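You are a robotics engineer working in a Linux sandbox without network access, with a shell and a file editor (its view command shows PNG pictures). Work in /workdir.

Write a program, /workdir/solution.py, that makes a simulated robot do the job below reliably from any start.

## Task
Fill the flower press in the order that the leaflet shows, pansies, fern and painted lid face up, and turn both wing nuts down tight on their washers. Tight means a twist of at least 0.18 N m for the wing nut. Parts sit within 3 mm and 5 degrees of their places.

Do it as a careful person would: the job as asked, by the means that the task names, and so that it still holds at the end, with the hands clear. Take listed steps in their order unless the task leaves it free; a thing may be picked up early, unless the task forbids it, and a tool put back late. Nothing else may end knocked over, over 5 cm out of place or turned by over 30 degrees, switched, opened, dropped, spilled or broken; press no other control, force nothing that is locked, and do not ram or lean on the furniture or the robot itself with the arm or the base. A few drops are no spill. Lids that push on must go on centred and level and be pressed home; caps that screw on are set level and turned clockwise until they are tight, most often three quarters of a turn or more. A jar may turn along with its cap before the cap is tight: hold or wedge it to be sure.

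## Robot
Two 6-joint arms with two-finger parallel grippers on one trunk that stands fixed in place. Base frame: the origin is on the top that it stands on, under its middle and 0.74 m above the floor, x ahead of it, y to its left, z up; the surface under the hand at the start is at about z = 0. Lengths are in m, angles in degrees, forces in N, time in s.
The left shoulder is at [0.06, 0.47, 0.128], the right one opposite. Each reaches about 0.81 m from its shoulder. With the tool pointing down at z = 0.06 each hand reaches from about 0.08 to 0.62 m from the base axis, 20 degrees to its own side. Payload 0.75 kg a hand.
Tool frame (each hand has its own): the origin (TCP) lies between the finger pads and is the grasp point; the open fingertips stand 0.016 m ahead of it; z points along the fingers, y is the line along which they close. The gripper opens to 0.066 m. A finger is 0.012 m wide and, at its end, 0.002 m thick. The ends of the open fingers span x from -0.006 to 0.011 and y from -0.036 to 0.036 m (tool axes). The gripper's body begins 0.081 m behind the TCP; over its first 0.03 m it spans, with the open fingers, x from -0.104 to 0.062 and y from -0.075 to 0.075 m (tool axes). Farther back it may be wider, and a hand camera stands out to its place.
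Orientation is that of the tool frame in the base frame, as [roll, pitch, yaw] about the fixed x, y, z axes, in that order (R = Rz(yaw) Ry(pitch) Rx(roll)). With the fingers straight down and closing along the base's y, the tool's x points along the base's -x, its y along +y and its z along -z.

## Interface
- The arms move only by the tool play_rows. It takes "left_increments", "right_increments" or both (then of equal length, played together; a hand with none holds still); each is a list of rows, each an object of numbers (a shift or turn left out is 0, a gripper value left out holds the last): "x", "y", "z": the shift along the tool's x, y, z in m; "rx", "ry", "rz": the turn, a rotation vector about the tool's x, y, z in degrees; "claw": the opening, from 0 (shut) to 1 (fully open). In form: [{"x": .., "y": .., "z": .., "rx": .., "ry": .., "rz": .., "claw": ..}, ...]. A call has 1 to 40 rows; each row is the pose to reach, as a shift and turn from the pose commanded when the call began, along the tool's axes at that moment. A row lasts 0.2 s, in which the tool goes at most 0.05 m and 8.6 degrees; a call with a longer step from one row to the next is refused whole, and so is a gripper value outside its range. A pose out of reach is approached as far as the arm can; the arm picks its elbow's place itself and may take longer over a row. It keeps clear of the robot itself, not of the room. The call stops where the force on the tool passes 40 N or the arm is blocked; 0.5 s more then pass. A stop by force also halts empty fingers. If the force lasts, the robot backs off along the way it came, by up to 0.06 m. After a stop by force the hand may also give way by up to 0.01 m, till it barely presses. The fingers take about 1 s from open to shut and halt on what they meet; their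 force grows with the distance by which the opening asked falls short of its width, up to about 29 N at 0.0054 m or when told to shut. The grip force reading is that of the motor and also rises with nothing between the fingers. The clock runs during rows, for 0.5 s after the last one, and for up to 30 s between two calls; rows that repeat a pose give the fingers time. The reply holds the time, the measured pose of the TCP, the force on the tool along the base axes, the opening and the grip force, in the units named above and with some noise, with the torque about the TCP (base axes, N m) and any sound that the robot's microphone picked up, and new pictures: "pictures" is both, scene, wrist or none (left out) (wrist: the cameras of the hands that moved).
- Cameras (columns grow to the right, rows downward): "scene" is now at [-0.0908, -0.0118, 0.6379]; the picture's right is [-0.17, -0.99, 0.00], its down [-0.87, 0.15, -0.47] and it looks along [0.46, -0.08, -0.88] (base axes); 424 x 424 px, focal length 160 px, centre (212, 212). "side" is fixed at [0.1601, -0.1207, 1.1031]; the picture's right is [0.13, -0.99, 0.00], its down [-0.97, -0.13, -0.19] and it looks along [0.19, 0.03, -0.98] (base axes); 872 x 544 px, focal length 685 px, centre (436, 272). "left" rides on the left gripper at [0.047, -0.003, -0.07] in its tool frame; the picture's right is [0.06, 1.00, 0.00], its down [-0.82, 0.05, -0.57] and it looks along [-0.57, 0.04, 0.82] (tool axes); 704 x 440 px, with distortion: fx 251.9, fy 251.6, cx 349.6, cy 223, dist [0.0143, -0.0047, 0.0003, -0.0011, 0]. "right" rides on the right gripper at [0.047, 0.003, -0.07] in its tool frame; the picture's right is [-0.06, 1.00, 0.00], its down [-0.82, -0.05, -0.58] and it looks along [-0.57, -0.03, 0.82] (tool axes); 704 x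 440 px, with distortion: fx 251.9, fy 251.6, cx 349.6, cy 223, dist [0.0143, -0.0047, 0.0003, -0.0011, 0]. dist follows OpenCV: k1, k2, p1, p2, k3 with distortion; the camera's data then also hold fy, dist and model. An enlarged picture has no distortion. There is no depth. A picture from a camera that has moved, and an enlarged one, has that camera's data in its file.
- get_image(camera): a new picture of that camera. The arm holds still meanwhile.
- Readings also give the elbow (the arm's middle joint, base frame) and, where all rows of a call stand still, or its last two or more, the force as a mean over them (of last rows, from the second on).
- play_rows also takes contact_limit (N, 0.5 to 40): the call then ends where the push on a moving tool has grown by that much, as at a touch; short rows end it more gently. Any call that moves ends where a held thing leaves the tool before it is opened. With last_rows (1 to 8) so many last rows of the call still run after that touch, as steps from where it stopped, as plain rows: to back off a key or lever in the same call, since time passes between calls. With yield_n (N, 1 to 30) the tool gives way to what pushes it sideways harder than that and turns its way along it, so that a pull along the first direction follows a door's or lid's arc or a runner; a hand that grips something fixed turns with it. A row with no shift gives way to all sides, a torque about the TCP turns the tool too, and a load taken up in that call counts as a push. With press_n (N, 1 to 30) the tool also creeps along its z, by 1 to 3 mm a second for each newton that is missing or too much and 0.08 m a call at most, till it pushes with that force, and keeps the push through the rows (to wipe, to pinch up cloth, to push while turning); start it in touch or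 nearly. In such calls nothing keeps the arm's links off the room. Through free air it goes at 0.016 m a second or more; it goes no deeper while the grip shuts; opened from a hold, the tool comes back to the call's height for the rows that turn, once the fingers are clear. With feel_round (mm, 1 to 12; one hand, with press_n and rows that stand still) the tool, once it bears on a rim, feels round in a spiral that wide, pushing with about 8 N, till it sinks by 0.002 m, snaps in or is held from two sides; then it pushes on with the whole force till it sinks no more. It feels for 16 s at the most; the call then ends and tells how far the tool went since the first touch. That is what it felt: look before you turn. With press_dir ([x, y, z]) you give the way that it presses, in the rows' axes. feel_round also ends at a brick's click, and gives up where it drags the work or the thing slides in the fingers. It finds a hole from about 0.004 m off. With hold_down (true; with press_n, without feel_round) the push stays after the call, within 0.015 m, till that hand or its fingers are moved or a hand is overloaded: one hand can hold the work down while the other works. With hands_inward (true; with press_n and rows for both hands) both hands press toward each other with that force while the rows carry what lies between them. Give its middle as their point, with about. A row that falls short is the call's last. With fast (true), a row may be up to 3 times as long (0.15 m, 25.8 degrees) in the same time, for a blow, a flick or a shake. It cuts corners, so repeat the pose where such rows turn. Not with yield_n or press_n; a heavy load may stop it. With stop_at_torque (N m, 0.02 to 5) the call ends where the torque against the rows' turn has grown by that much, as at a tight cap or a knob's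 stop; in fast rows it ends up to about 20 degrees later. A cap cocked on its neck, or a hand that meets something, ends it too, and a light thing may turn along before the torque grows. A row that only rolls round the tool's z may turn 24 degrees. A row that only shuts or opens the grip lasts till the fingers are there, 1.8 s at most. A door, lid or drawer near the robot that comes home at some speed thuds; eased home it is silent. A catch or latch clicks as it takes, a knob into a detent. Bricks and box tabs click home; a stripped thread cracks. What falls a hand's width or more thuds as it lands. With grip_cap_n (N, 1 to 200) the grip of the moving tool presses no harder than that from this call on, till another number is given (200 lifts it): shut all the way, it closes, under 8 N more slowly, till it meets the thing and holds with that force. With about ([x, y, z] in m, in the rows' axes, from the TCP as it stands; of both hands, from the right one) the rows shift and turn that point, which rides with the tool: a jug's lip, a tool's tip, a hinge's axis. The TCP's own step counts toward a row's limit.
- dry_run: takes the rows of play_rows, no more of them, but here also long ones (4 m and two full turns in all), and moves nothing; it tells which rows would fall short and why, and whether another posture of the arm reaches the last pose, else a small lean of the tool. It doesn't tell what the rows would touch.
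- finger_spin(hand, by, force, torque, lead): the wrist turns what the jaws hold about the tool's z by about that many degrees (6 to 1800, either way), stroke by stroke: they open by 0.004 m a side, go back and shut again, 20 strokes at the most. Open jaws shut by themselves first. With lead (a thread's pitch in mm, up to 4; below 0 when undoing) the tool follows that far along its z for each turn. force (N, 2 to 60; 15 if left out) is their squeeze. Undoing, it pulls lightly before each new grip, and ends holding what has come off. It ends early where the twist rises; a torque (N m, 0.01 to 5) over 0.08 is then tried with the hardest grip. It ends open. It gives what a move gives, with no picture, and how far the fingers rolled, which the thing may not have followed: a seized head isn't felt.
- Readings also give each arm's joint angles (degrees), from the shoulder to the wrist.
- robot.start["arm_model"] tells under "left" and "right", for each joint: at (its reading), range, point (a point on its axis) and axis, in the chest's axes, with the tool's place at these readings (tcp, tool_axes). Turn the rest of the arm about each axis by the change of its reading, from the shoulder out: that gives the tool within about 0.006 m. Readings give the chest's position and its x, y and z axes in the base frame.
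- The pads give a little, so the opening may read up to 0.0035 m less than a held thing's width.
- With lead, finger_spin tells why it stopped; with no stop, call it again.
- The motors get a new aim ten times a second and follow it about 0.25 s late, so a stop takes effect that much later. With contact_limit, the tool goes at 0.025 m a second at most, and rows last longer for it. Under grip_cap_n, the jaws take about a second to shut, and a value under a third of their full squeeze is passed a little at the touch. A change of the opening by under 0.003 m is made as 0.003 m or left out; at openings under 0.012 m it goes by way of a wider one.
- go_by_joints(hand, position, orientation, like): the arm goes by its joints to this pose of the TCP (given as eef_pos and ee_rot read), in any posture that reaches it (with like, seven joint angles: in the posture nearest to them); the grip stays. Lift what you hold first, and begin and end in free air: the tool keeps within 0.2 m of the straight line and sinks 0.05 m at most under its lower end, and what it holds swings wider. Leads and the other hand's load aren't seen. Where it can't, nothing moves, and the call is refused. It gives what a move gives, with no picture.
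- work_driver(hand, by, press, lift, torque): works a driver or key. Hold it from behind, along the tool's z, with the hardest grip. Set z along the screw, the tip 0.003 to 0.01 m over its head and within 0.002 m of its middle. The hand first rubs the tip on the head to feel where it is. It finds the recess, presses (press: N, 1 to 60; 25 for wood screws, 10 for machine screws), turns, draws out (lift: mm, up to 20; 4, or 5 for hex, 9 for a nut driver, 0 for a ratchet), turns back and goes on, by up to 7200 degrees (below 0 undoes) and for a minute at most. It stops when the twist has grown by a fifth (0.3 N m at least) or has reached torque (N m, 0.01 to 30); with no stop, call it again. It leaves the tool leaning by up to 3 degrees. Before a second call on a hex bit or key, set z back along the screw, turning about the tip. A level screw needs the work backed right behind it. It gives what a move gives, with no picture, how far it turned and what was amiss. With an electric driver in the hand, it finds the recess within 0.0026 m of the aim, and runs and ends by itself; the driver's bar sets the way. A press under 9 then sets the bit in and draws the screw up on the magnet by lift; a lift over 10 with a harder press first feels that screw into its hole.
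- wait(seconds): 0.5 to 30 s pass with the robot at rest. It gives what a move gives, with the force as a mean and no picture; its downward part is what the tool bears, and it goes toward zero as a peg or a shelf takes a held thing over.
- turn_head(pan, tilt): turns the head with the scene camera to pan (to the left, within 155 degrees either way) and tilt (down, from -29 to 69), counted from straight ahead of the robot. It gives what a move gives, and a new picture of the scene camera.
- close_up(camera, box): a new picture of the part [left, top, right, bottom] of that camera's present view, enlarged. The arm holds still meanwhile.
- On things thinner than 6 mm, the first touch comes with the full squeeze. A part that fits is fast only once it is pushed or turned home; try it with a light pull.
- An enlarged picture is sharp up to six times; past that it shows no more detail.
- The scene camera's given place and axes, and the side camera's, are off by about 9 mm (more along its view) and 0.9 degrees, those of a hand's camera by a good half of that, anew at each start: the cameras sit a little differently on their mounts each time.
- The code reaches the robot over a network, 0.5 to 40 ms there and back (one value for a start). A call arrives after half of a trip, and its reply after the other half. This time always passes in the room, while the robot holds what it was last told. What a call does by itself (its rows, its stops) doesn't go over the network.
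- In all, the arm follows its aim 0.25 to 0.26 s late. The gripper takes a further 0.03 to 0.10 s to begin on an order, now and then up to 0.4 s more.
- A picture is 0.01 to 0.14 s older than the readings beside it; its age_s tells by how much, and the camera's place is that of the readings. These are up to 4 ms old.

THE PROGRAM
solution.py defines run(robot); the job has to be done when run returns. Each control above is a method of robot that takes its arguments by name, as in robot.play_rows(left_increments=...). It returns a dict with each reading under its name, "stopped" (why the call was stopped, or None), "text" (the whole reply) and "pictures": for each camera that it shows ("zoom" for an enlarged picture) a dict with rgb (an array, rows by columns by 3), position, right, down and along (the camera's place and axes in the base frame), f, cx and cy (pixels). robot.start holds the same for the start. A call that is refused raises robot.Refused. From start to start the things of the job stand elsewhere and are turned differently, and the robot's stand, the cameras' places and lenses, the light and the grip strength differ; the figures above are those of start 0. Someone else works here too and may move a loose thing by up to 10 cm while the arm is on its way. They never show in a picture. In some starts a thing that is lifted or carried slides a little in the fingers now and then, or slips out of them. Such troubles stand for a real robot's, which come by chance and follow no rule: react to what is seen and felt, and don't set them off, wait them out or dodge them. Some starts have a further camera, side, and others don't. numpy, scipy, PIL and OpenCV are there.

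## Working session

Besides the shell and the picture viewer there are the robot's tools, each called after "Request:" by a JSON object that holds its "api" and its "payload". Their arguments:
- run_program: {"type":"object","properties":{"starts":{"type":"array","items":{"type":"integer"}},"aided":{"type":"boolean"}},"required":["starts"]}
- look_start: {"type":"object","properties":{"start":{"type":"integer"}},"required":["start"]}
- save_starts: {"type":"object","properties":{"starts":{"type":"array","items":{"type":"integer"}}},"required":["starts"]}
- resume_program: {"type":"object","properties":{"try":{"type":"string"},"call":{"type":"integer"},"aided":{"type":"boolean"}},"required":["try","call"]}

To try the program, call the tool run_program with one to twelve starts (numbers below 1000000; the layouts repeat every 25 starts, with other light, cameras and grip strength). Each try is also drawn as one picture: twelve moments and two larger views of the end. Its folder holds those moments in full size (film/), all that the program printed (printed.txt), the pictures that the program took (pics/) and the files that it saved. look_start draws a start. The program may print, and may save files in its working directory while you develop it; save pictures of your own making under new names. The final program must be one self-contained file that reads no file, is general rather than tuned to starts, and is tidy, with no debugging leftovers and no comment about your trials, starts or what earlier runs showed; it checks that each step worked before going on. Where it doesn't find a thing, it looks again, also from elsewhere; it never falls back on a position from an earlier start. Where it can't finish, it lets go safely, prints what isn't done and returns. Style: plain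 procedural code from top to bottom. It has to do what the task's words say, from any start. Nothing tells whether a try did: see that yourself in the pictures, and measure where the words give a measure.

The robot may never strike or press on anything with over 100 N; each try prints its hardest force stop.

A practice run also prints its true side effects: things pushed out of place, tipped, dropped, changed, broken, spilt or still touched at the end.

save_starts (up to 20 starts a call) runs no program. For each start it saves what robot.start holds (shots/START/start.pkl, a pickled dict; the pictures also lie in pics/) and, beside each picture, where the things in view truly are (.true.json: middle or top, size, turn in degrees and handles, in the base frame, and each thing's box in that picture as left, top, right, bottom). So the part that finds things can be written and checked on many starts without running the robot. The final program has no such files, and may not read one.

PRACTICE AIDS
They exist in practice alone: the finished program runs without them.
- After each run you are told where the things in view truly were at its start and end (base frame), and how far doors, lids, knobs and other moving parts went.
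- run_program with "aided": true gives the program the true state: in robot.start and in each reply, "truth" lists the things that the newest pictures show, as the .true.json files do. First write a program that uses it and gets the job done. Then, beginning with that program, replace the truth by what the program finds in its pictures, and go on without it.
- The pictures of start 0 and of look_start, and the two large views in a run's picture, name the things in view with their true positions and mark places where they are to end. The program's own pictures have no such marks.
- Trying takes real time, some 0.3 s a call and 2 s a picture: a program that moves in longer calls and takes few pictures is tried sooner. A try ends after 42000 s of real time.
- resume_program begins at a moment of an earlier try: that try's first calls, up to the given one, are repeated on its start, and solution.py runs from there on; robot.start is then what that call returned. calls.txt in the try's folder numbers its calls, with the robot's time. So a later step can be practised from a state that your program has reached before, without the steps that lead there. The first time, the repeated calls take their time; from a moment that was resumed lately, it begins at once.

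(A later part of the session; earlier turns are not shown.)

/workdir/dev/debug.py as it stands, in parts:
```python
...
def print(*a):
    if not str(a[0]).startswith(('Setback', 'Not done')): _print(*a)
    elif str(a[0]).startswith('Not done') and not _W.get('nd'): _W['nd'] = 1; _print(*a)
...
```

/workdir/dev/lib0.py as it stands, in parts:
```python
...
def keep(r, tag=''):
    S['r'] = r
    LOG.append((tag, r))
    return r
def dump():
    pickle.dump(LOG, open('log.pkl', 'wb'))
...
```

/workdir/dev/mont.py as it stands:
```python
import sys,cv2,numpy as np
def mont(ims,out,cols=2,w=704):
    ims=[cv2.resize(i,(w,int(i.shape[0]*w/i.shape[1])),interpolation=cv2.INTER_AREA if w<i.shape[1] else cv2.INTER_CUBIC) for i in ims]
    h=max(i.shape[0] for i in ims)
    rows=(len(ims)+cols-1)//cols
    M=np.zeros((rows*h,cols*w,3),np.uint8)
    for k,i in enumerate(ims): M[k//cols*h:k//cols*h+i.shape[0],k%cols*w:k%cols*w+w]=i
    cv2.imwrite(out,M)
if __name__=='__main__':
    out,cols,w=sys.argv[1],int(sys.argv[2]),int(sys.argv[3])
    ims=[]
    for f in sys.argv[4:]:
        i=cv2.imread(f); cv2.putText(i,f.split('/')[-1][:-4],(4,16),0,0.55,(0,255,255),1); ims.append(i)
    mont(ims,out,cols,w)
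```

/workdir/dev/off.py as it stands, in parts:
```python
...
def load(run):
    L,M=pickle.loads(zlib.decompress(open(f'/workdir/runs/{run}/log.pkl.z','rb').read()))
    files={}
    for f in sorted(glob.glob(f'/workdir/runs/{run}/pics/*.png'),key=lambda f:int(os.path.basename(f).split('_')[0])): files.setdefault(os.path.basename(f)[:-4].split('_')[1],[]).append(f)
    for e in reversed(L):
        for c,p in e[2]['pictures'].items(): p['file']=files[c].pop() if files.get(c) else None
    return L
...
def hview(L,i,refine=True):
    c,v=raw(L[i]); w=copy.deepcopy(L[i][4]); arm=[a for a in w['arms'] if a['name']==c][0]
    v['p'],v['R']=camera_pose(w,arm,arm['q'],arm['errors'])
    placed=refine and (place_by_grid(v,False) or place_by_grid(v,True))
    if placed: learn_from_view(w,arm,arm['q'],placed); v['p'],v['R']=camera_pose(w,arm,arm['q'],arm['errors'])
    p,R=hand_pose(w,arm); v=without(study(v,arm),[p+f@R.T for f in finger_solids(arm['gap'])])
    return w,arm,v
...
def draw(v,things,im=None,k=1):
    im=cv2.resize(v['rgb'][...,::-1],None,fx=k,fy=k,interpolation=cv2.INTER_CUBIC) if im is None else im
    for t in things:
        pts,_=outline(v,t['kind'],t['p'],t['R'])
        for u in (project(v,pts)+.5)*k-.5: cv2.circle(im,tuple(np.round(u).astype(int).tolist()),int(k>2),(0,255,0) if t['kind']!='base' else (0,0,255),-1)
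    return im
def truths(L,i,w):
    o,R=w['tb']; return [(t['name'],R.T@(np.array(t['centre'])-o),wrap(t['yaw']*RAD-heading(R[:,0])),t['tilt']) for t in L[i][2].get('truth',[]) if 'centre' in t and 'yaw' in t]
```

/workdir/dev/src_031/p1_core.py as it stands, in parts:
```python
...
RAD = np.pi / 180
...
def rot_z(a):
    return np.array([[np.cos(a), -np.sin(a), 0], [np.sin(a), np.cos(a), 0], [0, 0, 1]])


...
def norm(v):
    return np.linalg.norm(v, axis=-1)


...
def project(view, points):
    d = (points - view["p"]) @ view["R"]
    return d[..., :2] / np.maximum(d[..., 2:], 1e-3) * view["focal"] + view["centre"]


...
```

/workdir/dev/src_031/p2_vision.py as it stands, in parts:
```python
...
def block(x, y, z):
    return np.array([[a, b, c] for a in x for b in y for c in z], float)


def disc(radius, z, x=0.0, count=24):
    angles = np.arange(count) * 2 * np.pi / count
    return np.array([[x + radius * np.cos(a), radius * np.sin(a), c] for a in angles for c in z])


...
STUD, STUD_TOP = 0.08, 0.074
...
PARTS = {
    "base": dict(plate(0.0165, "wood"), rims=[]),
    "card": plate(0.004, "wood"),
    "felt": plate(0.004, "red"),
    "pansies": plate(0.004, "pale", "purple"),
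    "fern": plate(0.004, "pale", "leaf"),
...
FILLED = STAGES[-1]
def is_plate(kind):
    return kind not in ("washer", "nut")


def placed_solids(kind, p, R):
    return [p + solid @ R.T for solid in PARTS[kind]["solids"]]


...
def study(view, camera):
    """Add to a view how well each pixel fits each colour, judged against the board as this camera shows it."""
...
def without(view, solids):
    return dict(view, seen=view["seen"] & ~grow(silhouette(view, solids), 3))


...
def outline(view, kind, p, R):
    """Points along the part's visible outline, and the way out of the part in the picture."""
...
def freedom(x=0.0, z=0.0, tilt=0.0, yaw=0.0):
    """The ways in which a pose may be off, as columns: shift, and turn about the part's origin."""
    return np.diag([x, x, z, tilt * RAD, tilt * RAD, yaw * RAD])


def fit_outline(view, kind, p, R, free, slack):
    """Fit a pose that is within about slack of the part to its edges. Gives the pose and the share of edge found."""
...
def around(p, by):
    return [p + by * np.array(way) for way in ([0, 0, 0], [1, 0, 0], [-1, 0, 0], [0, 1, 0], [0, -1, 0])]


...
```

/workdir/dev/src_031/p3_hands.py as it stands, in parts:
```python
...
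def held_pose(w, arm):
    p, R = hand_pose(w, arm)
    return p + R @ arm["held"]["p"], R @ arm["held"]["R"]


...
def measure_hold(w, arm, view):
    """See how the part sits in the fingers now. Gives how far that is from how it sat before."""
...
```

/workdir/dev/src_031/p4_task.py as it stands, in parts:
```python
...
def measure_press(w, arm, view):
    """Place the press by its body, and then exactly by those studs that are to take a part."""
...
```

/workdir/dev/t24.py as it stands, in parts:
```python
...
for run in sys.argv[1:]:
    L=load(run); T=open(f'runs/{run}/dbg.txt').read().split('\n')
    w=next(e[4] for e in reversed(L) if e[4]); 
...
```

```bash
cd /workdir; cat > dev/t31.py <<'EOF'
exec(open('dev/off.py').read())
run=sys.argv[1]; L=load(run); ims=[]
for i in map(int,sys.argv[2:]):
    w,arm,v=hview(L,i); press=w['press']
    if arm['held']: measure_hold(w,arm,v); 
    v0=v
    if arm['held']: v=without(v,placed_solids(arm['held']['kind'],*held_pose(w,arm)))
    fits=[fit_outline(v,press['kind'],g,press['R'],freedom(x=0.004,yaw=3),0.004) for g in around(press['p'],0.005)]
    pb,Rb,share=max(fits,key=lambda f:f[2])
    measure_press(w,arm,v0); p2,R2=w['press']['p'],w['press']['R']
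    print(i,share,pb*1000,p2*1000,[(n,p*1000,y/RAD,t) for n,p,y,t in truths(L,i,w) if 'base' in n])
    k=6
    im=draw(v,[dict(kind='studs',p=p2,R=R2),dict(kind='studs',p=pb,R=Rb)][:1],k=k)
    for u in (project(v,outline(v,'studs',pb,Rb)[0])+.5)*k-.5: cv2.circle(im,tuple(np.round(u).astype(int).tolist()),1,(0,0,255),-1)
    ims.append(cv2.resize(im,None,fx=1/k,fy=1/k,interpolation=cv2.INTER_AREA))
    for x in (-STUD,STUD):
        u=((project(v,p2+R2@[x,0,0.062])+.5)*k).astype(int)
        c=cv2.copyMakeBorder(im,300,300,300,300,0)[u[1]+100:u[1]+500,u[0]+100:u[0]+500]
        ims.append(c if c.shape[:2]==(400,400) else np.zeros((400,400,3),np.uint8))
mont(ims,'pics/a1.png',3,520)
EOF
python3 dev/t31.py 031_start10 233 247; sed -n '/^\[22[0-9]\]/,/^\[28[0-9]\]/p' runs/031_start10/dbg.txt | cut -c1-220
```

```text
233 0.9782609 [-144.7  109.5   13. ] [-143.4  106.7   13. ] [('flower press base', array([-145.9,  109.3,   50. ]), np.float64(-90.44554703328014), 0)]
247 0.97959185 [-144.9  109.4   13. ] [-143.6  106.7   13. ] [('flower press base', array([-145.9,  109.3,   50. ]), np.float64(-90.44554703328014), 0)]
[220] closer felt 0.98 [  20.1 -156.    23. ] tilt 0 roll 0 | [  20. -156.   23.] y180 t0
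[225] closer felt 0.99 [  20.1 -156.    23. ] tilt 0 roll 0 | [  20. -156.   23.] y180 t0
[229] gripped r p[  52.4 -155.6   35.4] yaw179.9 z[-0.9 -0.5] gap53.3 gf12.4 F[-1.6 -1.6 -0.5] T[0.13, -0.12, -0.02] miss [0.3 0.5 0.4] merit 0.0
[233] first 0.95
[233] hold 0.95 moved 0.7 [-32.    0.1  15.2] z [-0.7  0.5] at [-98.2  88.6 103. ] tilt [-0.4 -0.1] | [-98.1  87.9 106. ] y91 t0
[233] body 0.98 [-144.7  109.5   13. ] 90.3 | [-145.9  109.3   50. ] y-90 t0
[233] studs 0.91 [-143.4  106.7   13. ] 91.0
[236] first 0.97
[236] hold 0.97 moved 0.2 [-32.    0.1  15.2] z [-0.7  0.7] at [-144.   106.5  105.7] tilt [-0.3 -0.2] | [-143.9  106.3  108. ] y91 t0
[240] settled 4 [ 0.4 -0.3] [-0.2 -0.1 -0. ]
[240] over r p[-142.1   74.6  107.3] yaw90.8 z[-0.3  1.3] gap53.3 gf12.4 F[2.6 7.2 1. ] T[-0.24, 0.13, -0.01] [-142.8  107.    92.9] -89.0
[241] dipped r p[-142.2   74.5  100.8] yaw90.7 z[-0.7  0.6] gap53.3 gf12.0 F[-1.  -4.8  9.8] T[-0.1, 0.12, 0.01] [-142.9  106.7   86. ] -89.1
[243] first 0.93
[243] hold 0.93 moved 0.6 [-32.    0.1  15. ] z [-0.5  0.9] at [-143.1  106.8   86.3] tilt [-0.1 -0.1] | [-142.9  107.3   89. ] y91 t0
[247] first 0.96
[247] hold 0.96 moved 0.1 [-32.    0.1  15. ] z [-0.5  0.7] at [-97.1  88.1 104.7] tilt [0.1 0. ] | [-97.1  87.9 107. ] y91 t0
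[247] body 0.98 [-144.9  109.4   13. ] 90.4 | [-145.9  109.3   50. ] y-90 t0
[247] studs 0.97 [-143.6  106.7   13. ] 91.1
[250] first 0.97
[250] hold 0.97 moved 0.1 [-32.    0.1  15. ] z [-0.5  0.8] at [-143.3  107.3  105.1] tilt [-0.  -0.1] | [-143.9  107.3  108. ] y92 t0
[255] settled 5 [-0.6 -0.1] [-0.2 -0.2  0.1]
[255] over r p[-143.3   74.9  107.9] yaw91.0 z[-0.3  1.1] gap53.3 gf12.2 F[ 1.2  1.9 -0.6] T[0.05, 0.02, -0.01] [-144.   107.2   93.6] -88.9
[256] dipped r p[-142.6   74.2  100.8] yaw91.0 z[-0.3  0.4] gap53.3 gf12.3 F[-1.2 -7.5  5.3] T[0.32, 0.01, 0.12] [-143.3  106.3   86.1] -88.9
[258] first 0.96
[258] hold 0.96 moved 0.6 [-32.    0.1  14.9] z [-0.3  0.9] at [-143.2  106.2   86.3] tilt [-0.6 -0.1] | [-142.9  106.3   89. ] y92 t0
[262] first 0.95
[262] hold 0.95 moved 0.1 [-32.    0.1  14.9] z [-0.2  0.8] at [-97.   86.1 102.7] tilt [0.2 0.3] | [-97.1  85.9 105. ] y92 t1
[262] body 0.98 [-144.9  109.5   13. ] 90.3 | [-145.9  109.3   50. ] y-90 t0
[262] studs 0.96 [-143.6  107.    13. ] 91.0
[265] first 0.98
[265] hold 0.98 moved 0.0 [-32.    0.1  14.9] z [-0.2  0.8] at [-144.3  107.9  103.3] tilt [ 0.1 -0.1] | [-144.9  108.3  106. ] y91 t0
[266] settled 1 [ 0.3 -0.4] [-0.1 -0.3  0. ]
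[266] over r p[-142.4   74.9  107.6] yaw90.8 z[-0.3  0.9] gap53.3 gf12.1 F[0.9 4.4 1.1] T[-0.25, 0.14, -0.02] [-143.   107.1   93.2] -89.0
[267] dipped r p[-141.9   74.9  101.1] yaw90.9 z[-0.6  0.2] gap53.3 gf12.3 F[-2.  -6.   8.8] T[0.22, -0.01, 0.0] [-142.7  106.9   86.4] -88.9
[269] first 0.96
[269] hold 0.96 moved 0.3 [-32.    0.1  14.7] z [-0.2  0.9] at [-142.7  106.9   86.6] tilt [-0.3 -0.1] | [-142.9  107.3   89. ] y92 t0
[269] SETBACK the felt does not go onto the studs
[276] down r p[  51.9 -155.1   37.4] yaw179.5 z[-0.1 -0.9] gap53.3 gf11.8 F[-2.2 -2.5  2.6] T[-0.03, 0.19, 0.0]
[286] press ['0.94', '0.61'] [-143.6  107.    13. ] 91.0 | [-145.9  109.3   50. ] y-90 t0
```

View /workdir/pics/a1.png

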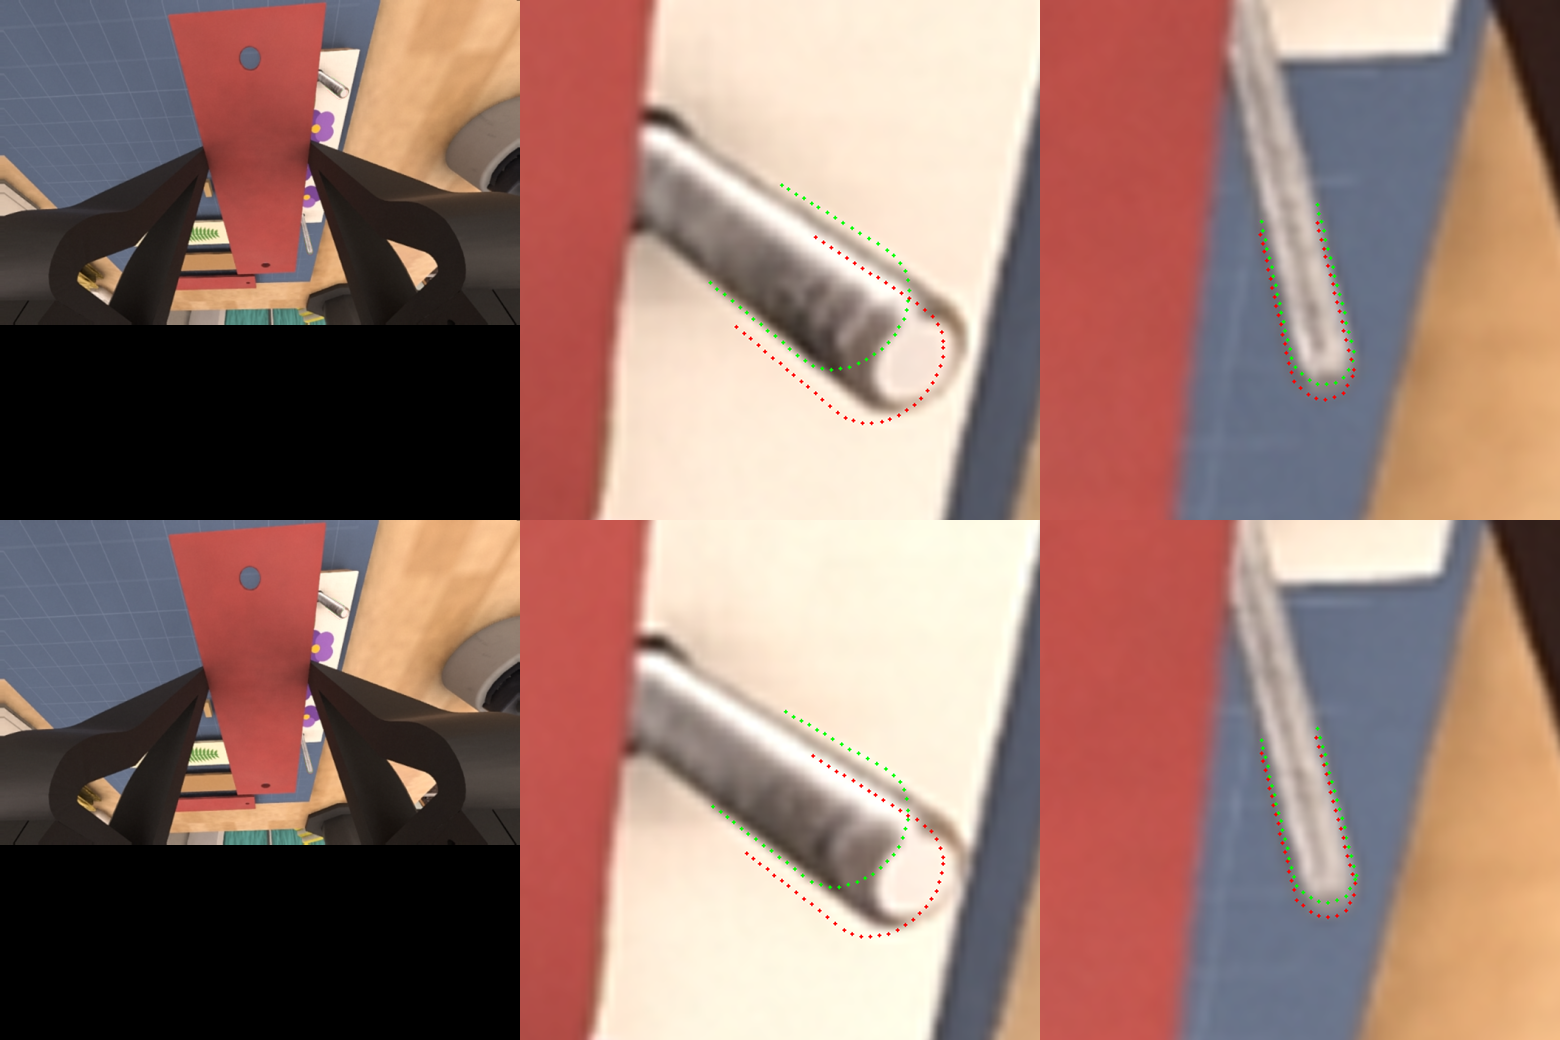

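```bash
cd /workdir; python3 dev/t31.py 031_start11 968 1012 1052
```

```text
968 0.89457005 [-143.7  158.1   13. ] [-140.6  154.9   13. ] [('flower press base', array([-143.5,  157.3,   50. ]), np.float64(90.21303024468273), 0)]
1012 0.88421917 [-143.8  158.4   13. ] [-146.5  156.1   13. ] [('flower press base', array([-143.5,  157.3,   50. ]), np.float64(90.21303024468273), 0)]
1052 0.90616184 [-143.8  158.    13. ] [-140.5  154.9   13. ] [('flower press base', array([-143.5,  157.3,   50. ]), np.float64(90.21303024468273), 0)]
```

View /workdir/pics/a1.png

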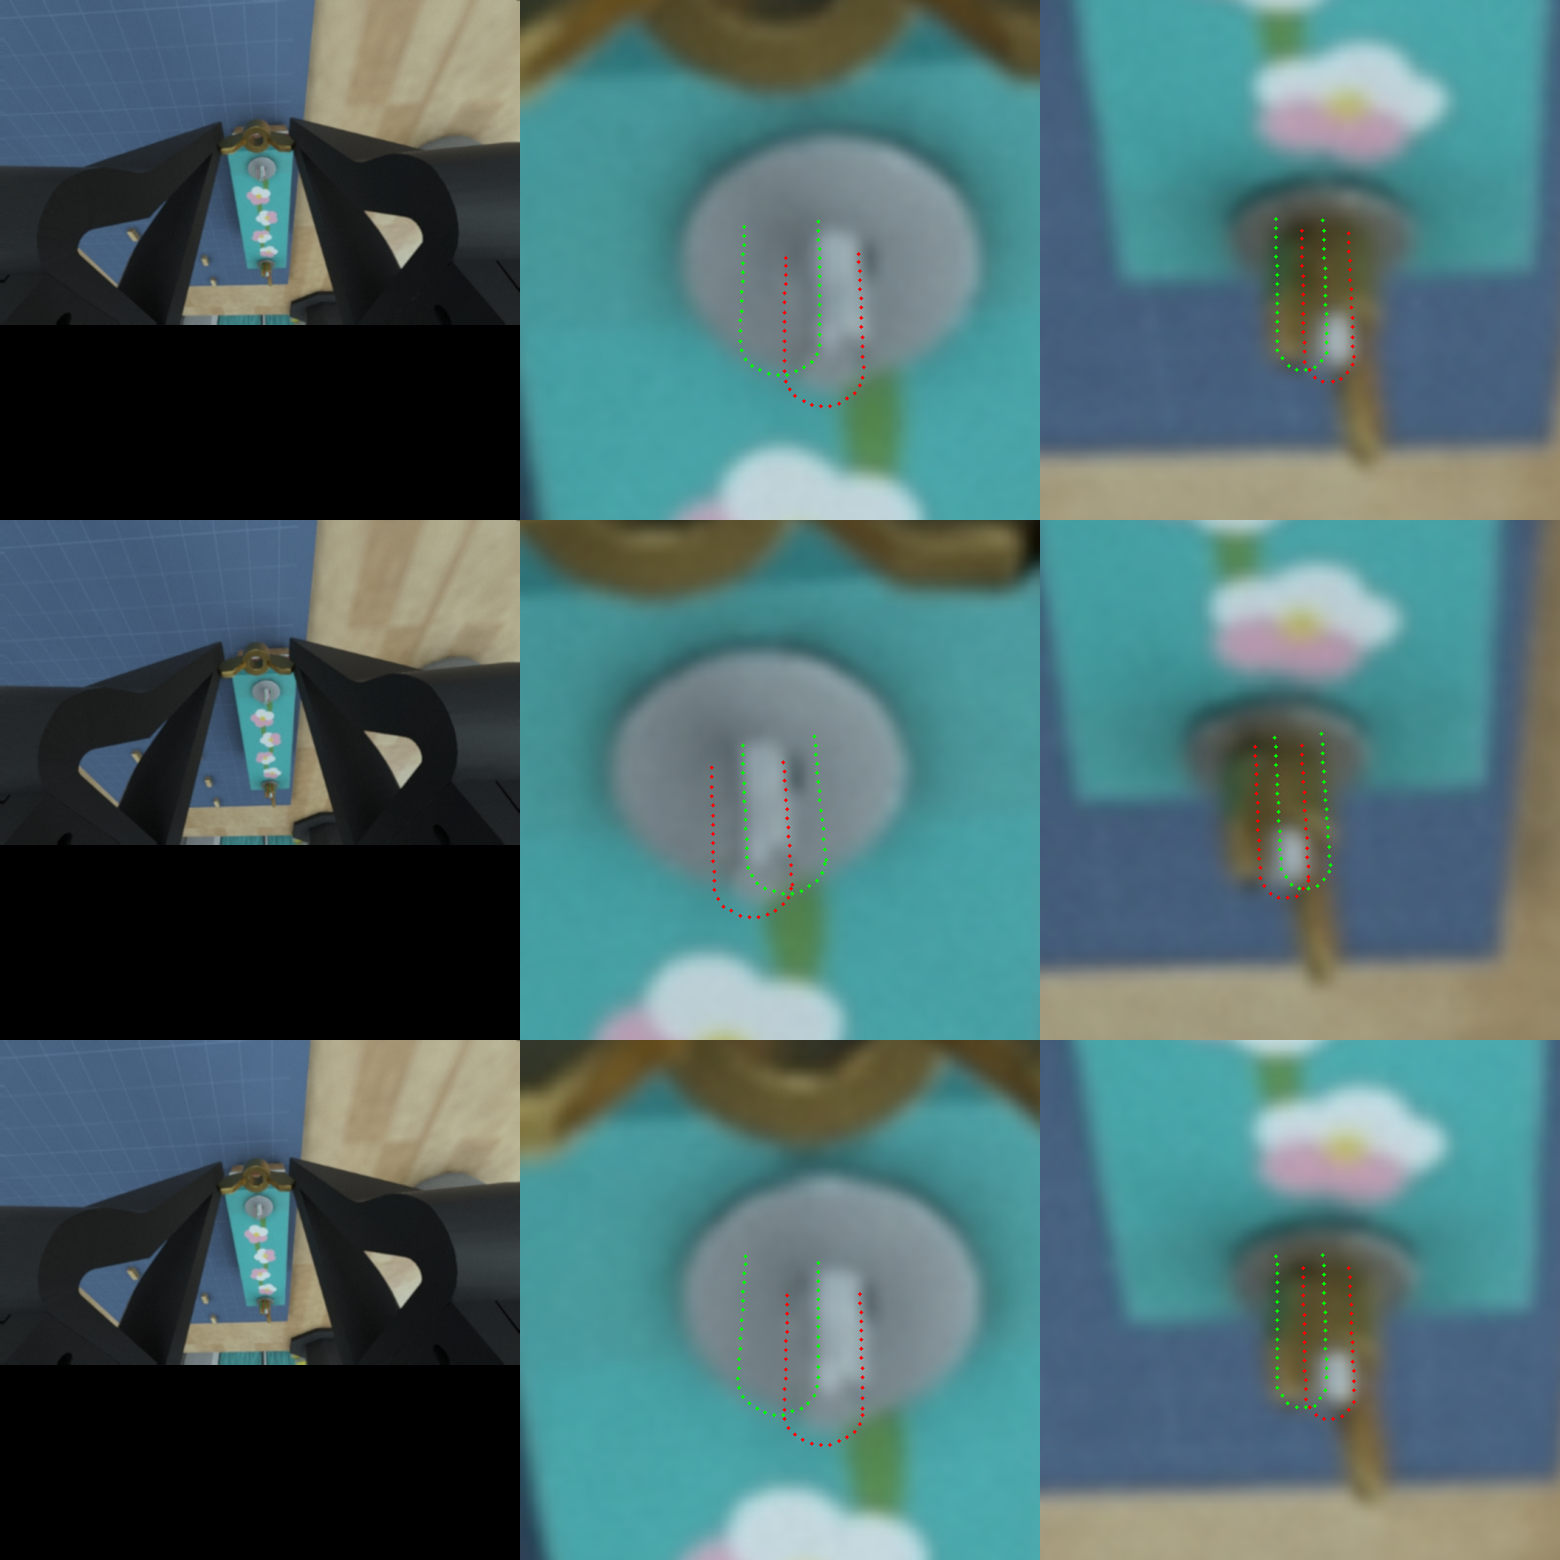

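```bash
cd /workdir; ls runs | tail -15; cat > dev/t32.py <<'EOF'
exec(open('dev/off.py').read())
D=[]
for run in sorted(os.path.basename(d) for d in glob.glob('runs/03[01]_*')):
    L=load(run)
    lines=open(f'runs/{run}/dbg.txt').read().splitlines()
    if len(L)<500: continue
    for ln in lines:
        if '] studs ' in ln:
            i=int(ln[1:ln.index(']')])
            try:
                w,arm,v=hview(L,i); measure_hold(w,arm,v)
            except Exception as e:
                print(run,i,'skip',e); continue
            v=without(v,placed_solids(arm['held']['kind'],*held_pose(w,arm)))
            press=w['press']
            fits=[fit_outline(v,press['kind'],g,press['R'],freedom(x=0.004,yaw=3),0.004) for g in around(press['p'],0.005)]
            pb,Rb,share=max(fits,key=lambda f:f[2])
            T=[(p,y) for n,p,y,t in truths(L,i,w) if 'base' in n]
            D.append(dict(run=run,i=i,kind=arm['held']['kind'],stage=press['kind'],side=arm['side'],prev=(press['p'],press['R']),body=(pb,Rb,share),T=T,
               v={k:v[k] for k in('rgb','focal','centre','p','R','seen')},mat=arm['mat']))
pickle.dump(D,open('/tmp/studs.pkl','wb')); print(len(D))
EOF
time python3 dev/t32.py
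```

```text
028_start0
028_start1
028_start2
028_start3
028_start5
028_start9
029_start3
029_start6
030_start6
031_start10
031_start11
031_start12
031_start14
031_start7
031_start8
91
real	0m17.401s
user	0m17.081s
sys	0m0.454s
```

```bash
cd /workdir; cat > dev/t33.py <<'EOF'
exec(open('dev/off.py').read())
D=pickle.load(open('/tmp/studs.pkl','rb'))
def ends(p,R,d):
    xs=(-STUD,STUD) if is_plate(d['kind']) else (STUD*d['side'],)
    return np.array([(p+x*R[:,0])[:2] for x in xs])*1000
for d in D:
    v=study(dict(d['v']),{'mat':d['mat']}); v['seen']=d['v']['seen']; d['V']=v
    p,R,_=d['body']; free=freedom(x=0.002,yaw=d['stage']!=FILLED)
    if d['stage']==FILLED: v=without(v,[p+disc(0.02,(0.05,0.09),-STUD*d['side'])@R.T])
    fits=[fit_outline(v,'studs',g,R,free,0.0015) for g in p+block(np.linspace(-0.004,0.004,5),(-0.002,0,0.002),[0])@R.T]
    fits.sort(key=lambda f:-f[2]); keep=[]
    for f in fits:
        if all(norm(ends(*f[:2],d)-ends(*g[:2],d)).max()>0.7 for g in keep): keep.append(f)
    B=ends(p,R,d).mean(0)
    T=d['T'][0] if d['T'] else None
    t=ends(T[0],rot_z(T[1]%np.pi),d).mean(0)-B if T else None
    print(d['run'][-2:],d['i'],d['kind'][:4],'T',t,'prev',ends(*d['prev'],d).mean(0)-B,' '.join('%.2f%s'%(f[2],ends(*f[:2],d).mean(0)-B) for f in keep[:3]))
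EOF
python3 dev/t33.py | tr -s ' '
```

```text
10 156 card T [-0.5 0.9] prev [-2.3 -1.4] 0.94[0.1 0.4] 0.64[-1.5 -0.4] 0.61[1.2 4.2]
10 195 pans T [-1. -0.6] prev [-0.3 -0.1] 0.91[-0.2 -0.5] 0.73[ 1.3 -2.4] 0.67[ 1.3 -3.9]
10 233 felt T [-1.2 -0.2] prev [-0.5 -1. ] 0.92[ 1.4 -2.9] 0.91[-0.3 -0.9] 0.84[-0.9 -0.3]
10 247 felt T [-1. -0.1] prev [ 1.5 -2.7] 0.96[ 1.5 -2.8] 0.90[-0.9 -0.3] 0.89[-0.3 -0.9]
10 262 felt T [-1. -0.2] prev [ 1.3 -2.8] 0.96[ 1.2 -2.4] 0.90[-0.5 -0.6] 0.80[-0.4 -4.8]
10 303 felt T [-1.2 -0.9] prev [ 1.1 -3.2] 0.93[ 1.5 -3.4] 0.90[-0.6 -1.3] 0.74[ 1.6 -2.5]
10 316 felt T [-1. -1.5] prev [ 1.6 -4. ] 0.95[ 1.5 -3.9] 0.91[-0.6 -1.8] 0.69[ 1.5 -1.8]
10 328 felt T [-0.9 -1.4] prev [ 1.6 -3.7] 0.94[ 1.7 -3.8] 0.92[-0.7 -1.7] 0.76[ 1.8 -3. ]
10 369 felt T [-1.1 -1.8] prev [ 1.4 -4.2] 0.96[ 1.5 -4.1] 0.91[-0.1 -2.5] 0.91[-0.8 -1.7]
10 381 felt T [-1.1 -0.2] prev [ 1.4 -2.6] 0.92[-0.6 -0.5] 0.92[ 1.3 -2.3] 0.78[-0.4 -5. ]
10 417 card T [0.8 2.3] prev [1.3 2. ] 0.92[1.5 2.4] 0.67[0.1 1.5] 0.61[-0.6 1. ]
10 453 fern T [-0.6 0.7] prev [0.1 0.8] 0.89[-0.3 1. ] 0.71[-1.3 0.2] 0.63[-0.1 -0.2]
10 491 felt T [0.4 1.1] prev [0.9 1.3] 0.99[0.6 0.7] 0.99[1.2 1. ] 0.71[-0.8 -0.2]
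10 529 card T [-0.3 0.2] prev [-0.1 -0.1] 0.86[-0. -0.1] 0.83[ 1.6 -1.7] 0.70[ 1.7 -3.7]
10 565 lid T [-0.1 -0.2] prev [ 0.3 -0.6] 0.84[ 0.4 -0.1] 0.65[ 0.4 -4.6] 0.64[ 2. -3.9]
10 601 wash T [-0.1 0.3] prev [-0.1 0.3] 0.94[-0. 0.6] 0.74[0.2 1.4] 0.57[-0.1 2.4]
10 636 wash T [-1.9 -1.4] prev [ 0. -1.2] 0.94[-1.1 -2.1] 0.41[ 1. -4.8] 0.31[-0.7 -0.1]
10 687 wash T [-1.8 -0.1] prev [-0.9 -0.7] 0.97[-0.8 -0.6] 0.46[ 1.1 -3.9] 0.46[-0.5 1.4]
10 754 nut T [-0.1 1.6] prev [-1.2 1.2] 0.95[0.5 1.8] 0.90[0.3 1. ] 0.79[0.2 3.3]
10 912 nut T [-0.3 -1.7] prev [ 0.2 -2.6] 0.90[-0.5 -1.8] 0.87[ 0.1 -1.2] 0.85[-0.1 -2.6]
11 248 card T [-0.1 0. ] prev [-1.8 -0.9] 0.81[-0.3 0.6] 0.65[-1.8 -0.4] 0.58[1.5 1.9]
11 287 pans T [-0.2 2. ] prev [-0.3 1.5] 0.79[-0.4 1. ] 0.68[ 1.4 -2.1] 0.67[1.1 1. ]
11 323 felt T [-0.5 1.7] prev [-0.7 0.7] 0.78[-1.2 1.3] 0.75[-0.4 0.8] 0.72[-0.5 -3.6]
11 362 card T [-0.1 0.7] prev [-0.8 0.2] 0.88[0.2 0.5] 0.55[-1.4 -0.1] 0.54[-0.9 1.9]
11 406 fern T [ 0.1 -0.4] prev [0.3 0.4] 0.77[0.2 0.4] 0.57[-1.3 -0.3] 0.56[0.9 4.1]
11 481 felt T [-0.5 -0.2] prev [-0.3 0.6] 0.90[-1.2 0. ] 0.85[-0.3 0.5] 0.60[-1. 1.5]
11 517 card T [-0.9 0. ] prev [-1.5 0.2] 0.74[-0.8 0.2] 0.67[ 1. -3.] 0.62[ 1.4 -0.2]
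11 555 lid T [-1.3 0.6] prev [-1.2 0.7] 0.75[-1.3 0.6] 0.65[ 0.5 -2.4] 0.64[ 2. -0.2]
11 600 wash T [1.2 1.4] prev [0.4 1.4] 0.80[0.7 1.5] 0.78[-0.5 1.1] 0.63[0.5 2.3]
11 638 wash T [-0.2 1. ] prev [0.8 1.1] 0.89[-0.7 0.5] 0.34[-2.6 -2.7] 0.31[ 1.3 -3.4]
11 676 nut T [0.9 1.1] prev [-1.7 0.4] 0.73[-0.2 1. ] 0.65[1.1 1.6] 0.65[0.8 4.2]
11 722 nut T [1.7 0.8] prev [0.5 1. ] 0.95[1. 1.6] 0.85[1. 0.7] 0.82[1.5 3.8]
11 927 nut T [-0. -0.8] prev [ 0.7 -2.6] 0.75[-0. -0.9] 0.65[ 3.2 -2.8] 0.61[-2.5 -2.3]
11 968 nut T [ 0. -0.9] prev [ 0. -1.3] 0.73[ 3.1 -2.9] 0.69[-0.1 -1. ] 0.66[-2.6 -2.2]
11 1012 nut T [ 0.2 -1.1] prev [ 3.3 -3.5] 0.68[-2.5 -2.1] 0.68[ 3.2 -3.2] 0.61[-0.2 -1.6]
11 1052 nut T [ 0.2 -0.8] prev [-2.6 -1.9] 0.69[ 3.2 -2.8] 0.66[-0.2 -0.9] 0.65[-2.6 -2.1]
11 1094 nut T [ 0.2 -1.1] prev [ 3.3 -3.5] 0.74[-0.1 -1. ] 0.67[-2.5 -2.1] 0.67[ 3.2 -2.9]
12 153 card T [0.2 0.3] prev [-1.2 -2.4] 0.75[0.3 0.1] 0.69[-1.2 -0.6] 0.50[1.6 1.4]
12 189 pans T [-0.2 0.1] prev [-0.2 -0.1] 0.83[-0.4 -0.2] 0.79[ 0.7 -1.3] 0.70[ 1.3 -3.3]
12 225 felt T [-0.4 0.5] prev [-1.7 1.2] 0.94[ 1.6 -2.1] 0.90[-0.5 0. ] 0.72[-1.7 1. ]
12 238 felt T [ 0.1 -0.5] prev [ 2.2 -2.3] 0.95[ 2.1 -2. ] 0.88[-0.1 -0.3] 0.77[ 0.6 -4.9]
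12 249 felt T [-0.2 -0.6] prev [ 1.9 -2.2] 0.95[ 0. -0.8] 0.91[ 0.5 -1.1] 0.87[-0.6 -0.3]
12 285 card T [0.6 2.2] prev [0.7 2.1] 0.83[0.9 2.7] 0.58[-0.4 1.8] 0.54[-0.8 1.3]
12 324 fern T [2.7 0.4] prev [2.8 0.9] 0.70[2.2 0.8] 0.66[0.9 0.8] 0.49[ 2.8 -1.6]
12 362 felt T [-0.8 -0.6] prev [-0.7 -0.1] 0.87[-0.5 -0.6] 0.85[-0.1 -0.3] 0.62[-1.8 -1.6]
12 398 card T [0.3 0.1] prev [0.5 0. ] 0.83[0.5 0.2] 0.71[ 2.2 -2.9] 0.65[ 0.5 -4.3]
12 435 lid T [-1.1 -0. ] prev [-1. 0.1] 0.88[-0.8 0.2] 0.83[ 0. -0.4] 0.76[ 1.1 -1.7]
12 472 wash T [0.4 1.1] prev [0.1 1.3] 0.94[0.3 1.5] 0.24[-1.4 4.2] 0.20[2.6 3.7]
12 509 wash T [-0.3 -0.1] prev [0.8 0.1] 1.00[-0.1 -0.3] 0.47[ 1.8 -4. ] 0.41[-2.1 -4. ]
12 548 nut T [0.1 1.5] prev [-0.9 1.3] 0.98[0.8 1. ] 0.77[0.7 3.4] 0.66[ 0.9 -2. ]
12 587 nut T [0.1 0.6] prev [0.8 0.4] 0.94[0.6 0.8] 0.83[0.2 4.7] 0.60[ 0.8 -2. ]
12 730 nut T [-0.5 -1.4] prev [-0. -2.5] 0.86[ 0.2 -1.6] 0.77[ 0.4 -0.7] 0.69[ 3.4 -4.2]
14 213 card T [0.2 0.6] prev [-1.2 -1.9] 0.92[0.4 0.5] 0.67[-1.1 -0.4] 0.63[0.8 4.5]
14 250 pans T [ 0.7 -0. ] prev [ 0.7 -0.1] 0.91[ 0.2 -0.1] 0.72[-1.5 1.4] 0.68[ 1.9 -3.4]
14 290 felt T [ 2.1 -0.7] prev [ 1.6 -0.8] 0.90[ 1.2 -0.7] 0.78[-0.1 0.5] 0.72[-0.4 0.8]
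14 332 card T [-0.6 0.1] prev [-1.3 0.1] 0.95[-0.6 0.3] 0.84[1.2 1.7] 0.67[0.4 3.9]
14 375 fern T [ 0.8 -0.2] prev [ 0.7 -0.1] 0.96[0.9 0.2] 0.68[-0.4 -0.7] 0.63[1.6 3.8]
14 412 felt T [ 0.8 -0.1] prev [0.8 0.1] 1.00[ 0.3 -0.7] 0.99[ 0.9 -0.4] 0.74[-0.8 -1.3]
14 448 card T [ 1.7 -3.1] prev [ 1.3 -3.6] 0.92[ 1. -2.9] 0.66[-0.3 -2. ] 0.64[ 1. -1.7]
14 485 lid T [-0.3 0. ] prev [-1.1 0.2] 0.90[-1. 0.] 0.83[ 1. -1.1] 0.63[ 0.8 -3.4]
14 523 wash T [0.8 0.7] prev [0.9 0.6] 0.88[0.8 1. ] 0.30[-2.7 2.4] 0.27[-2.9 3.3]
14 561 wash T [0.4 0.7] prev [0.9 1.1] 0.97[ 1. -0.1] 0.76[1.1 0.5] 0.42[-0.5 -4.8]
14 596 nut T [0.9 1.6] prev [0.8 0.7] 0.84[1.3 1.4] 0.83[0.3 0.8] 0.79[1.3 0.6]
14 738 nut T [-0.5 -1.2] prev [ 0.2 -1.8] 0.90[ 0.6 -0.8] 0.83[ 0.2 -1.6] 0.69[ 0.1 -3. ]
t7 160 card T [0.1 0.6] prev [-0.3 -0.5] 0.90[0.1 0.5] 0.70[-1.1 -0.3] 0.66[-1.5 -0.6]
t7 196 pans T [0.5 0.3] prev [0.3 0.3] 0.86[0.4 0.3] 0.65[-0.6 0.6] 0.61[ 1.6 -2.4]
t7 233 felt T [1.7 0.4] prev [1.6 0.4] 0.90[1.4 0.8] 0.71[-0.3 1.6] 0.67[ 0.8 -0.8]
t7 269 card T [-0.1 -0. ] prev [-0.5 -0.6] 0.98[-0. 0.] 0.82[1. 0.9] 0.58[-1.4 -1.2]
t7 309 fern T [0.1 1.2] prev [0. 1.2] 0.87[-0.1 1.4] 0.69[1.9 3.3] 0.64[-1.3 0.4]
t7 348 felt T [-0.5 3.2] prev [-0.6 3.3] 0.99[-0.5 3.3] 0.98[-0.9 2.9] 0.64[1. 0.7]
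t7 385 card T [1.3 1.1] prev [1.3 1.2] 0.88[1.2 0.9] 0.62[-0.1 1.3] 0.60[ 0.7 -0. ]
t7 422 lid T [-0.7 1.2] prev [-0.8 1. ] 0.87[-1. 1.] 0.68[0.9 0.4] 0.60[-1.1 2.1]
t7 463 wash T [-0.3 0.2] prev [-0.3 0. ] 0.81[-0.3 0.7] 0.37[1.7 4.6] 0.35[-0.2 4.9]
t7 501 wash T [0.8 0.4] prev [-0.4 0.5] 0.75[0.3 0.1] 0.71[-0.2 -0.4] 0.35[0.1 1.7]
t7 543 nut T [-0.7 2. ] prev [0.1 1.8] 0.96[-0.1 1.6] 0.68[-0. -3.8] 0.65[-0.9 -3.4]
t7 691 nut T [-0.3 -3. ] prev [-0.2 -3.8] 0.87[-0.4 -2.8] 0.59[-2.7 -3.9] 0.57[ 1.6 -4. ]
t8 186 card T [-0.8 -0.3] prev [ 1.3 -2.8] 0.74[-0.1 -0. ] 0.73[0.1 0.7] 0.66[-1.1 -0.4]
t8 246 pans T [-0.4 -0.6] prev [ 0.4 -0.1] 0.93[ 0.1 -0.3] 0.85[ 0.8 -0.8] 0.70[-0.8 0.3]
t8 283 felt T [-0.6 -0.6] prev [-0.2 -0.3] 0.99[ 0. -0.6] 0.98[-0.6 -0. ] 0.89[ 1.2 -1.6]
t8 295 felt T [-0.7 -0.4] prev [-0.1 -0.3] 1.00[-0.6 0.2] 0.99[-0.1 -0.2] 0.88[ 1.4 -1.5]
t8 333 card T [-0.4 0.4] prev [-0.3 1. ] 0.79[0.4 1.2] 0.60[0.4 0.3] 0.45[1.8 4.4]
t8 373 fern T [ 0.8 -0.2] prev [1.6 0.6] 0.80[1.7 0.7] 0.58[ 0.8 -0. ] 0.46[1.2 1.4]
t8 417 felt T [-1.8 1.2] prev [-1. 2.1] 0.75[-1.4 1.6] 0.65[-0.9 2.3] 0.51[2. 2.9]
t8 456 card T [-0.1 -0.9] prev [ 0.4 -1.5] 0.89[ 0.4 -1.2] 0.71[ 2. -4.2] 0.63[-0.3 -2. ]
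t8 467 card T [0.1 0.2] prev [0.4 1. ] 0.95[ 0.3 -0.2] 0.66[-0.2 -1. ] 0.63[ 0.2 -4.6]
t8 507 lid T [-2.1 0.3] prev [-1.9 -0.1] 0.88[-1.3 -0.2] 0.85[ 0.6 -1.5] 0.75[ 0.2 -3.3]
t8 548 wash T [0. 1.6] prev [0.7 2.3] 0.76[0.8 2.1] 0.76[0.4 2.9] 0.32[-2.9 4.3]
t8 584 wash T [-0.1 0.6] prev [0.6 1.2] 0.89[-0.3 0.7] 0.63[-0.2 -1.5] 0.39[-2.2 -4.1]
t8 623 nut T [0.1 0.9] prev [-1.6 0.9] 0.93[0.9 1.6] 0.90[1.1 0.8] 0.76[0.9 3.5]
t8 669 nut T [0.2 0.9] prev [1.2 1.6] 0.93[1.1 1.6] 0.84[1.2 0.5] 0.78[0.6 4.6]
t8 883 nut T [ 0.4 -0.8] prev [ 0.4 -2.2] 0.94[ 0.3 -1.1] 0.67[ 3.5 -3.7] 0.55[-2.3 -2.2]
```

```bash
cd /workdir; cat > dev/t34.py <<'EOF'
exec(open('dev/off.py').read())
D=pickle.load(open('/tmp/studs.pkl','rb'))
def ends(p,R,d):
    xs=(-STUD,STUD) if is_plate(d['kind']) else (STUD*d['side'],)
    return np.array([(p+x*R[:,0])[:2] for x in xs])*1000
for d in D:
    v=study(dict(d['v']),{'mat':d['mat']}); v['seen']=d['v']['seen']
    p,R,_=d['body']
    if d['stage']==FILLED: v=without(v,[p+disc(0.02,(0.05,0.09),-STUD*d['side'])@R.T])
    d['V']=v
def ev(name):
    out={}
    for d in D:
        v=d['V']; p,R,_=d['body']; free=freedom(x=0.002,yaw=d['stage']!=FILLED)
        fits=[fit_outline(v,'studs',g,R,free,0.0015) for g in p+block(np.linspace(-0.004,0.004,5),(-0.002,0,0.002),[0])@R.T]
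        T=d['T'][0]; t=ends(T[0],rot_z(T[1]%np.pi),d).mean(0)
        e=np.array([norm(ends(*f[:2],d).mean(0)-t) for f in fits]); s=np.array([f[2] for f in fits])
        out.setdefault('plate' if is_plate(d['kind']) else d['kind'],[]).append((s[e<1.5].max(initial=0)-s[e>1.9].max(initial=0),e[s.argmax()],s[e<1.5].max(initial=0)))
    for k,o in out.items():
        o=np.array(o); print(name,k,'margins',np.round(np.sort(o[:,0])[:14]*100),'med err %.2f'%np.median(o[:,1]),'share min %.2f med %.2f'%(o[:,2].min(),np.median(o[:,2])))
if __name__=='__main__':
  ev('now')
  for r in (0.0019,0.0023):
    PARTS['studs']['rims']=[disc(r,[STUD_TOP],x) for x in (-STUD,STUD)]
    ev('rim%.1f'%(r*1000))
EOF
time python3 dev/t34.py
```

```text
now plate margins [-6. -6. -6. -4. -4. -3. -3. -2. -1.  0.  3.  3.  6.  8.] med err 0.56 share min 0.70 med 0.90
now washer margins [26. 37. 44. 44. 51. 53. 54. 55. 56. 57. 58. 59. 70.] med err 0.53 share min 0.75 med 0.89
now nut margins [-8. -4. -3.  6.  8. 11. 11. 13. 15. 16. 16. 17. 21. 27.] med err 0.76 share min 0.61 med 0.90
rim1.9 plate margins [-3. -3. -1.  0.  1.  1.  2.  2.  2.  2.  3.  4.  4.  5.] med err 0.49 share min 0.64 med 0.80
rim1.9 washer margins [28. 30. 32. 33. 34. 35. 35. 37. 38. 43. 44. 46. 49.] med err 0.59 share min 0.54 med 0.65
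rim1.9 nut margins [-4. -3. -1.  4.  4.  5.  6.  7. 11. 11. 12. 12. 13. 16.] med err 0.72 share min 0.52 med 0.74
rim2.3 plate margins [1. 1. 1. 2. 2. 2. 4. 5. 5. 6. 7. 8. 8. 8.] med err 0.42 share min 0.56 med 0.76
rim2.3 washer margins [19. 30. 32. 33. 33. 34. 36. 36. 37. 40. 43. 44. 46.] med err 0.45 share min 0.52 med 0.60
rim2.3 nut margins [-4. -4. -0.  3.  3.  3.  4.  6.  7.  9. 11. 13. 16. 19.] med err 0.75 share min 0.53 med 0.72
real	0m46.316s
user	0m44.437s
sys	0m1.737s
```

```bash
cd /workdir; cat > dev/t35.py <<'EOF'
__name__='x'
exec(open('dev/t34.py').read())
for d in D:
    T=d['T'][0]; v=d['V']; p,R,_=d['body']; free=freedom(x=0.002,yaw=d['stage']!=FILLED)
    t=ends(T[0],rot_z(T[1]%np.pi),d).mean(0)
    p=p+np.r_[(t-ends(p,R,d).mean(0))/1000,0]
    d['g']=max([fit_outline(v,'studs',g,R,free,0.0012) for g in around(p,0.0005)],key=lambda f:f[2])[:2]
for top in (0.074,0.0735,0.0745):
 for rs in (0.003,0.0028):
  for rt,ch in ((0.0019,0.0015),(0.0022,0.0012),(0.0022,0.0006),(0.0024,0.0006),(0.0026,0.0004)):
    PARTS['studs']['solids']=[np.r_[disc(rs,np.linspace(0.054,top-ch,3),x),disc(rt,[top],x)] for x in (-STUD,STUD)]
    PARTS['studs']['rims']=[disc(rt,[top],x) for x in (-STUD,STUD)]
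    S=[];E=[]
    for d in D:
        if d['kind']=='nut': continue
        f=fit_outline(d['V'],'studs',*d['g'],freedom(x=0.002,yaw=d['stage']!=FILLED),0.001); S.append(f[2])
        T=d['T'][0]; E.append((ends(*f[:2],d).mean(0)-ends(T[0],rot_z(T[1]%np.pi),d).mean(0))*[1,d['side']])
    E=np.array(E); print(top,rs,rt,ch,'share %.3f'%np.mean(S),'bias %.2f %.2f sd %.2f %.2f'%(*E.mean(0),*E.std(0)))
EOF
time python3 dev/t35.py
```

```text
0.074 0.003 0.0019 0.0015 share 0.762 bias 0.15 0.18 sd 0.41 0.32
0.074 0.003 0.0022 0.0012 share 0.729 bias 0.09 0.15 sd 0.42 0.35
0.074 0.003 0.0022 0.0006 share 0.694 bias 0.16 0.23 sd 0.43 0.35
0.074 0.003 0.0024 0.0006 share 0.652 bias 0.18 0.24 sd 0.44 0.37
0.074 0.003 0.0026 0.0004 share 0.641 bias 0.26 0.30 sd 0.46 0.37
0.074 0.0028 0.0019 0.0015 share 0.781 bias 0.06 0.09 sd 0.42 0.31
0.074 0.0028 0.0022 0.0012 share 0.746 bias 0.02 0.07 sd 0.41 0.35
0.074 0.0028 0.0022 0.0006 share 0.728 bias 0.07 0.15 sd 0.42 0.37
0.074 0.0028 0.0024 0.0006 share 0.677 bias 0.10 0.17 sd 0.43 0.37
0.074 0.0028 0.0026 0.0004 share 0.667 bias 0.18 0.23 sd 0.45 0.37
0.0735 0.003 0.0019 0.0015 share 0.765 bias 0.05 0.08 sd 0.42 0.32
0.0735 0.003 0.0022 0.0012 share 0.736 bias -0.01 0.06 sd 0.42 0.35
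0.0735 0.003 0.0022 0.0006 share 0.703 bias 0.06 0.14 sd 0.44 0.36
0.0735 0.003 0.0024 0.0006 share 0.658 bias 0.11 0.17 sd 0.44 0.36
0.0735 0.003 0.0026 0.0004 share 0.645 bias 0.23 0.25 sd 0.43 0.34
0.0735 0.0028 0.0019 0.0015 share 0.787 bias -0.03 0.01 sd 0.42 0.32
0.0735 0.0028 0.0022 0.0012 share 0.749 bias -0.08 -0.03 sd 0.42 0.35
0.0735 0.0028 0.0022 0.0006 share 0.733 bias -0.02 0.05 sd 0.42 0.38
0.0735 0.0028 0.0024 0.0006 share 0.681 bias 0.01 0.08 sd 0.42 0.36
0.0735 0.0028 0.0026 0.0004 share 0.666 bias 0.10 0.14 sd 0.42 0.37
0.0745 0.003 0.0019 0.0015 share 0.753 bias 0.24 0.27 sd 0.41 0.32
0.0745 0.003 0.0022 0.0012 share 0.719 bias 0.19 0.25 sd 0.42 0.34
0.0745 0.003 0.0022 0.0006 share 0.679 bias 0.18 0.27 sd 0.44 0.36
0.0745 0.003 0.0024 0.0006 share 0.639 bias 0.17 0.26 sd 0.49 0.35
0.0745 0.003 0.0026 0.0004 share 0.622 bias 0.19 0.27 sd 0.52 0.38
0.0745 0.0028 0.0019 0.0015 share 0.776 bias 0.15 0.18 sd 0.42 0.31
0.0745 0.0028 0.0022 0.0012 share 0.742 bias 0.11 0.17 sd 0.41 0.35
0.0745 0.0028 0.0022 0.0006 share 0.721 bias 0.18 0.24 sd 0.42 0.36
0.0745 0.0028 0.0024 0.0006 share 0.679 bias 0.18 0.25 sd 0.44 0.37
0.0745 0.0028 0.0026 0.0004 share 0.660 bias 0.24 0.31 sd 0.47 0.38
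real	0m36.151s
user	0m34.201s
sys	0m1.776s
```

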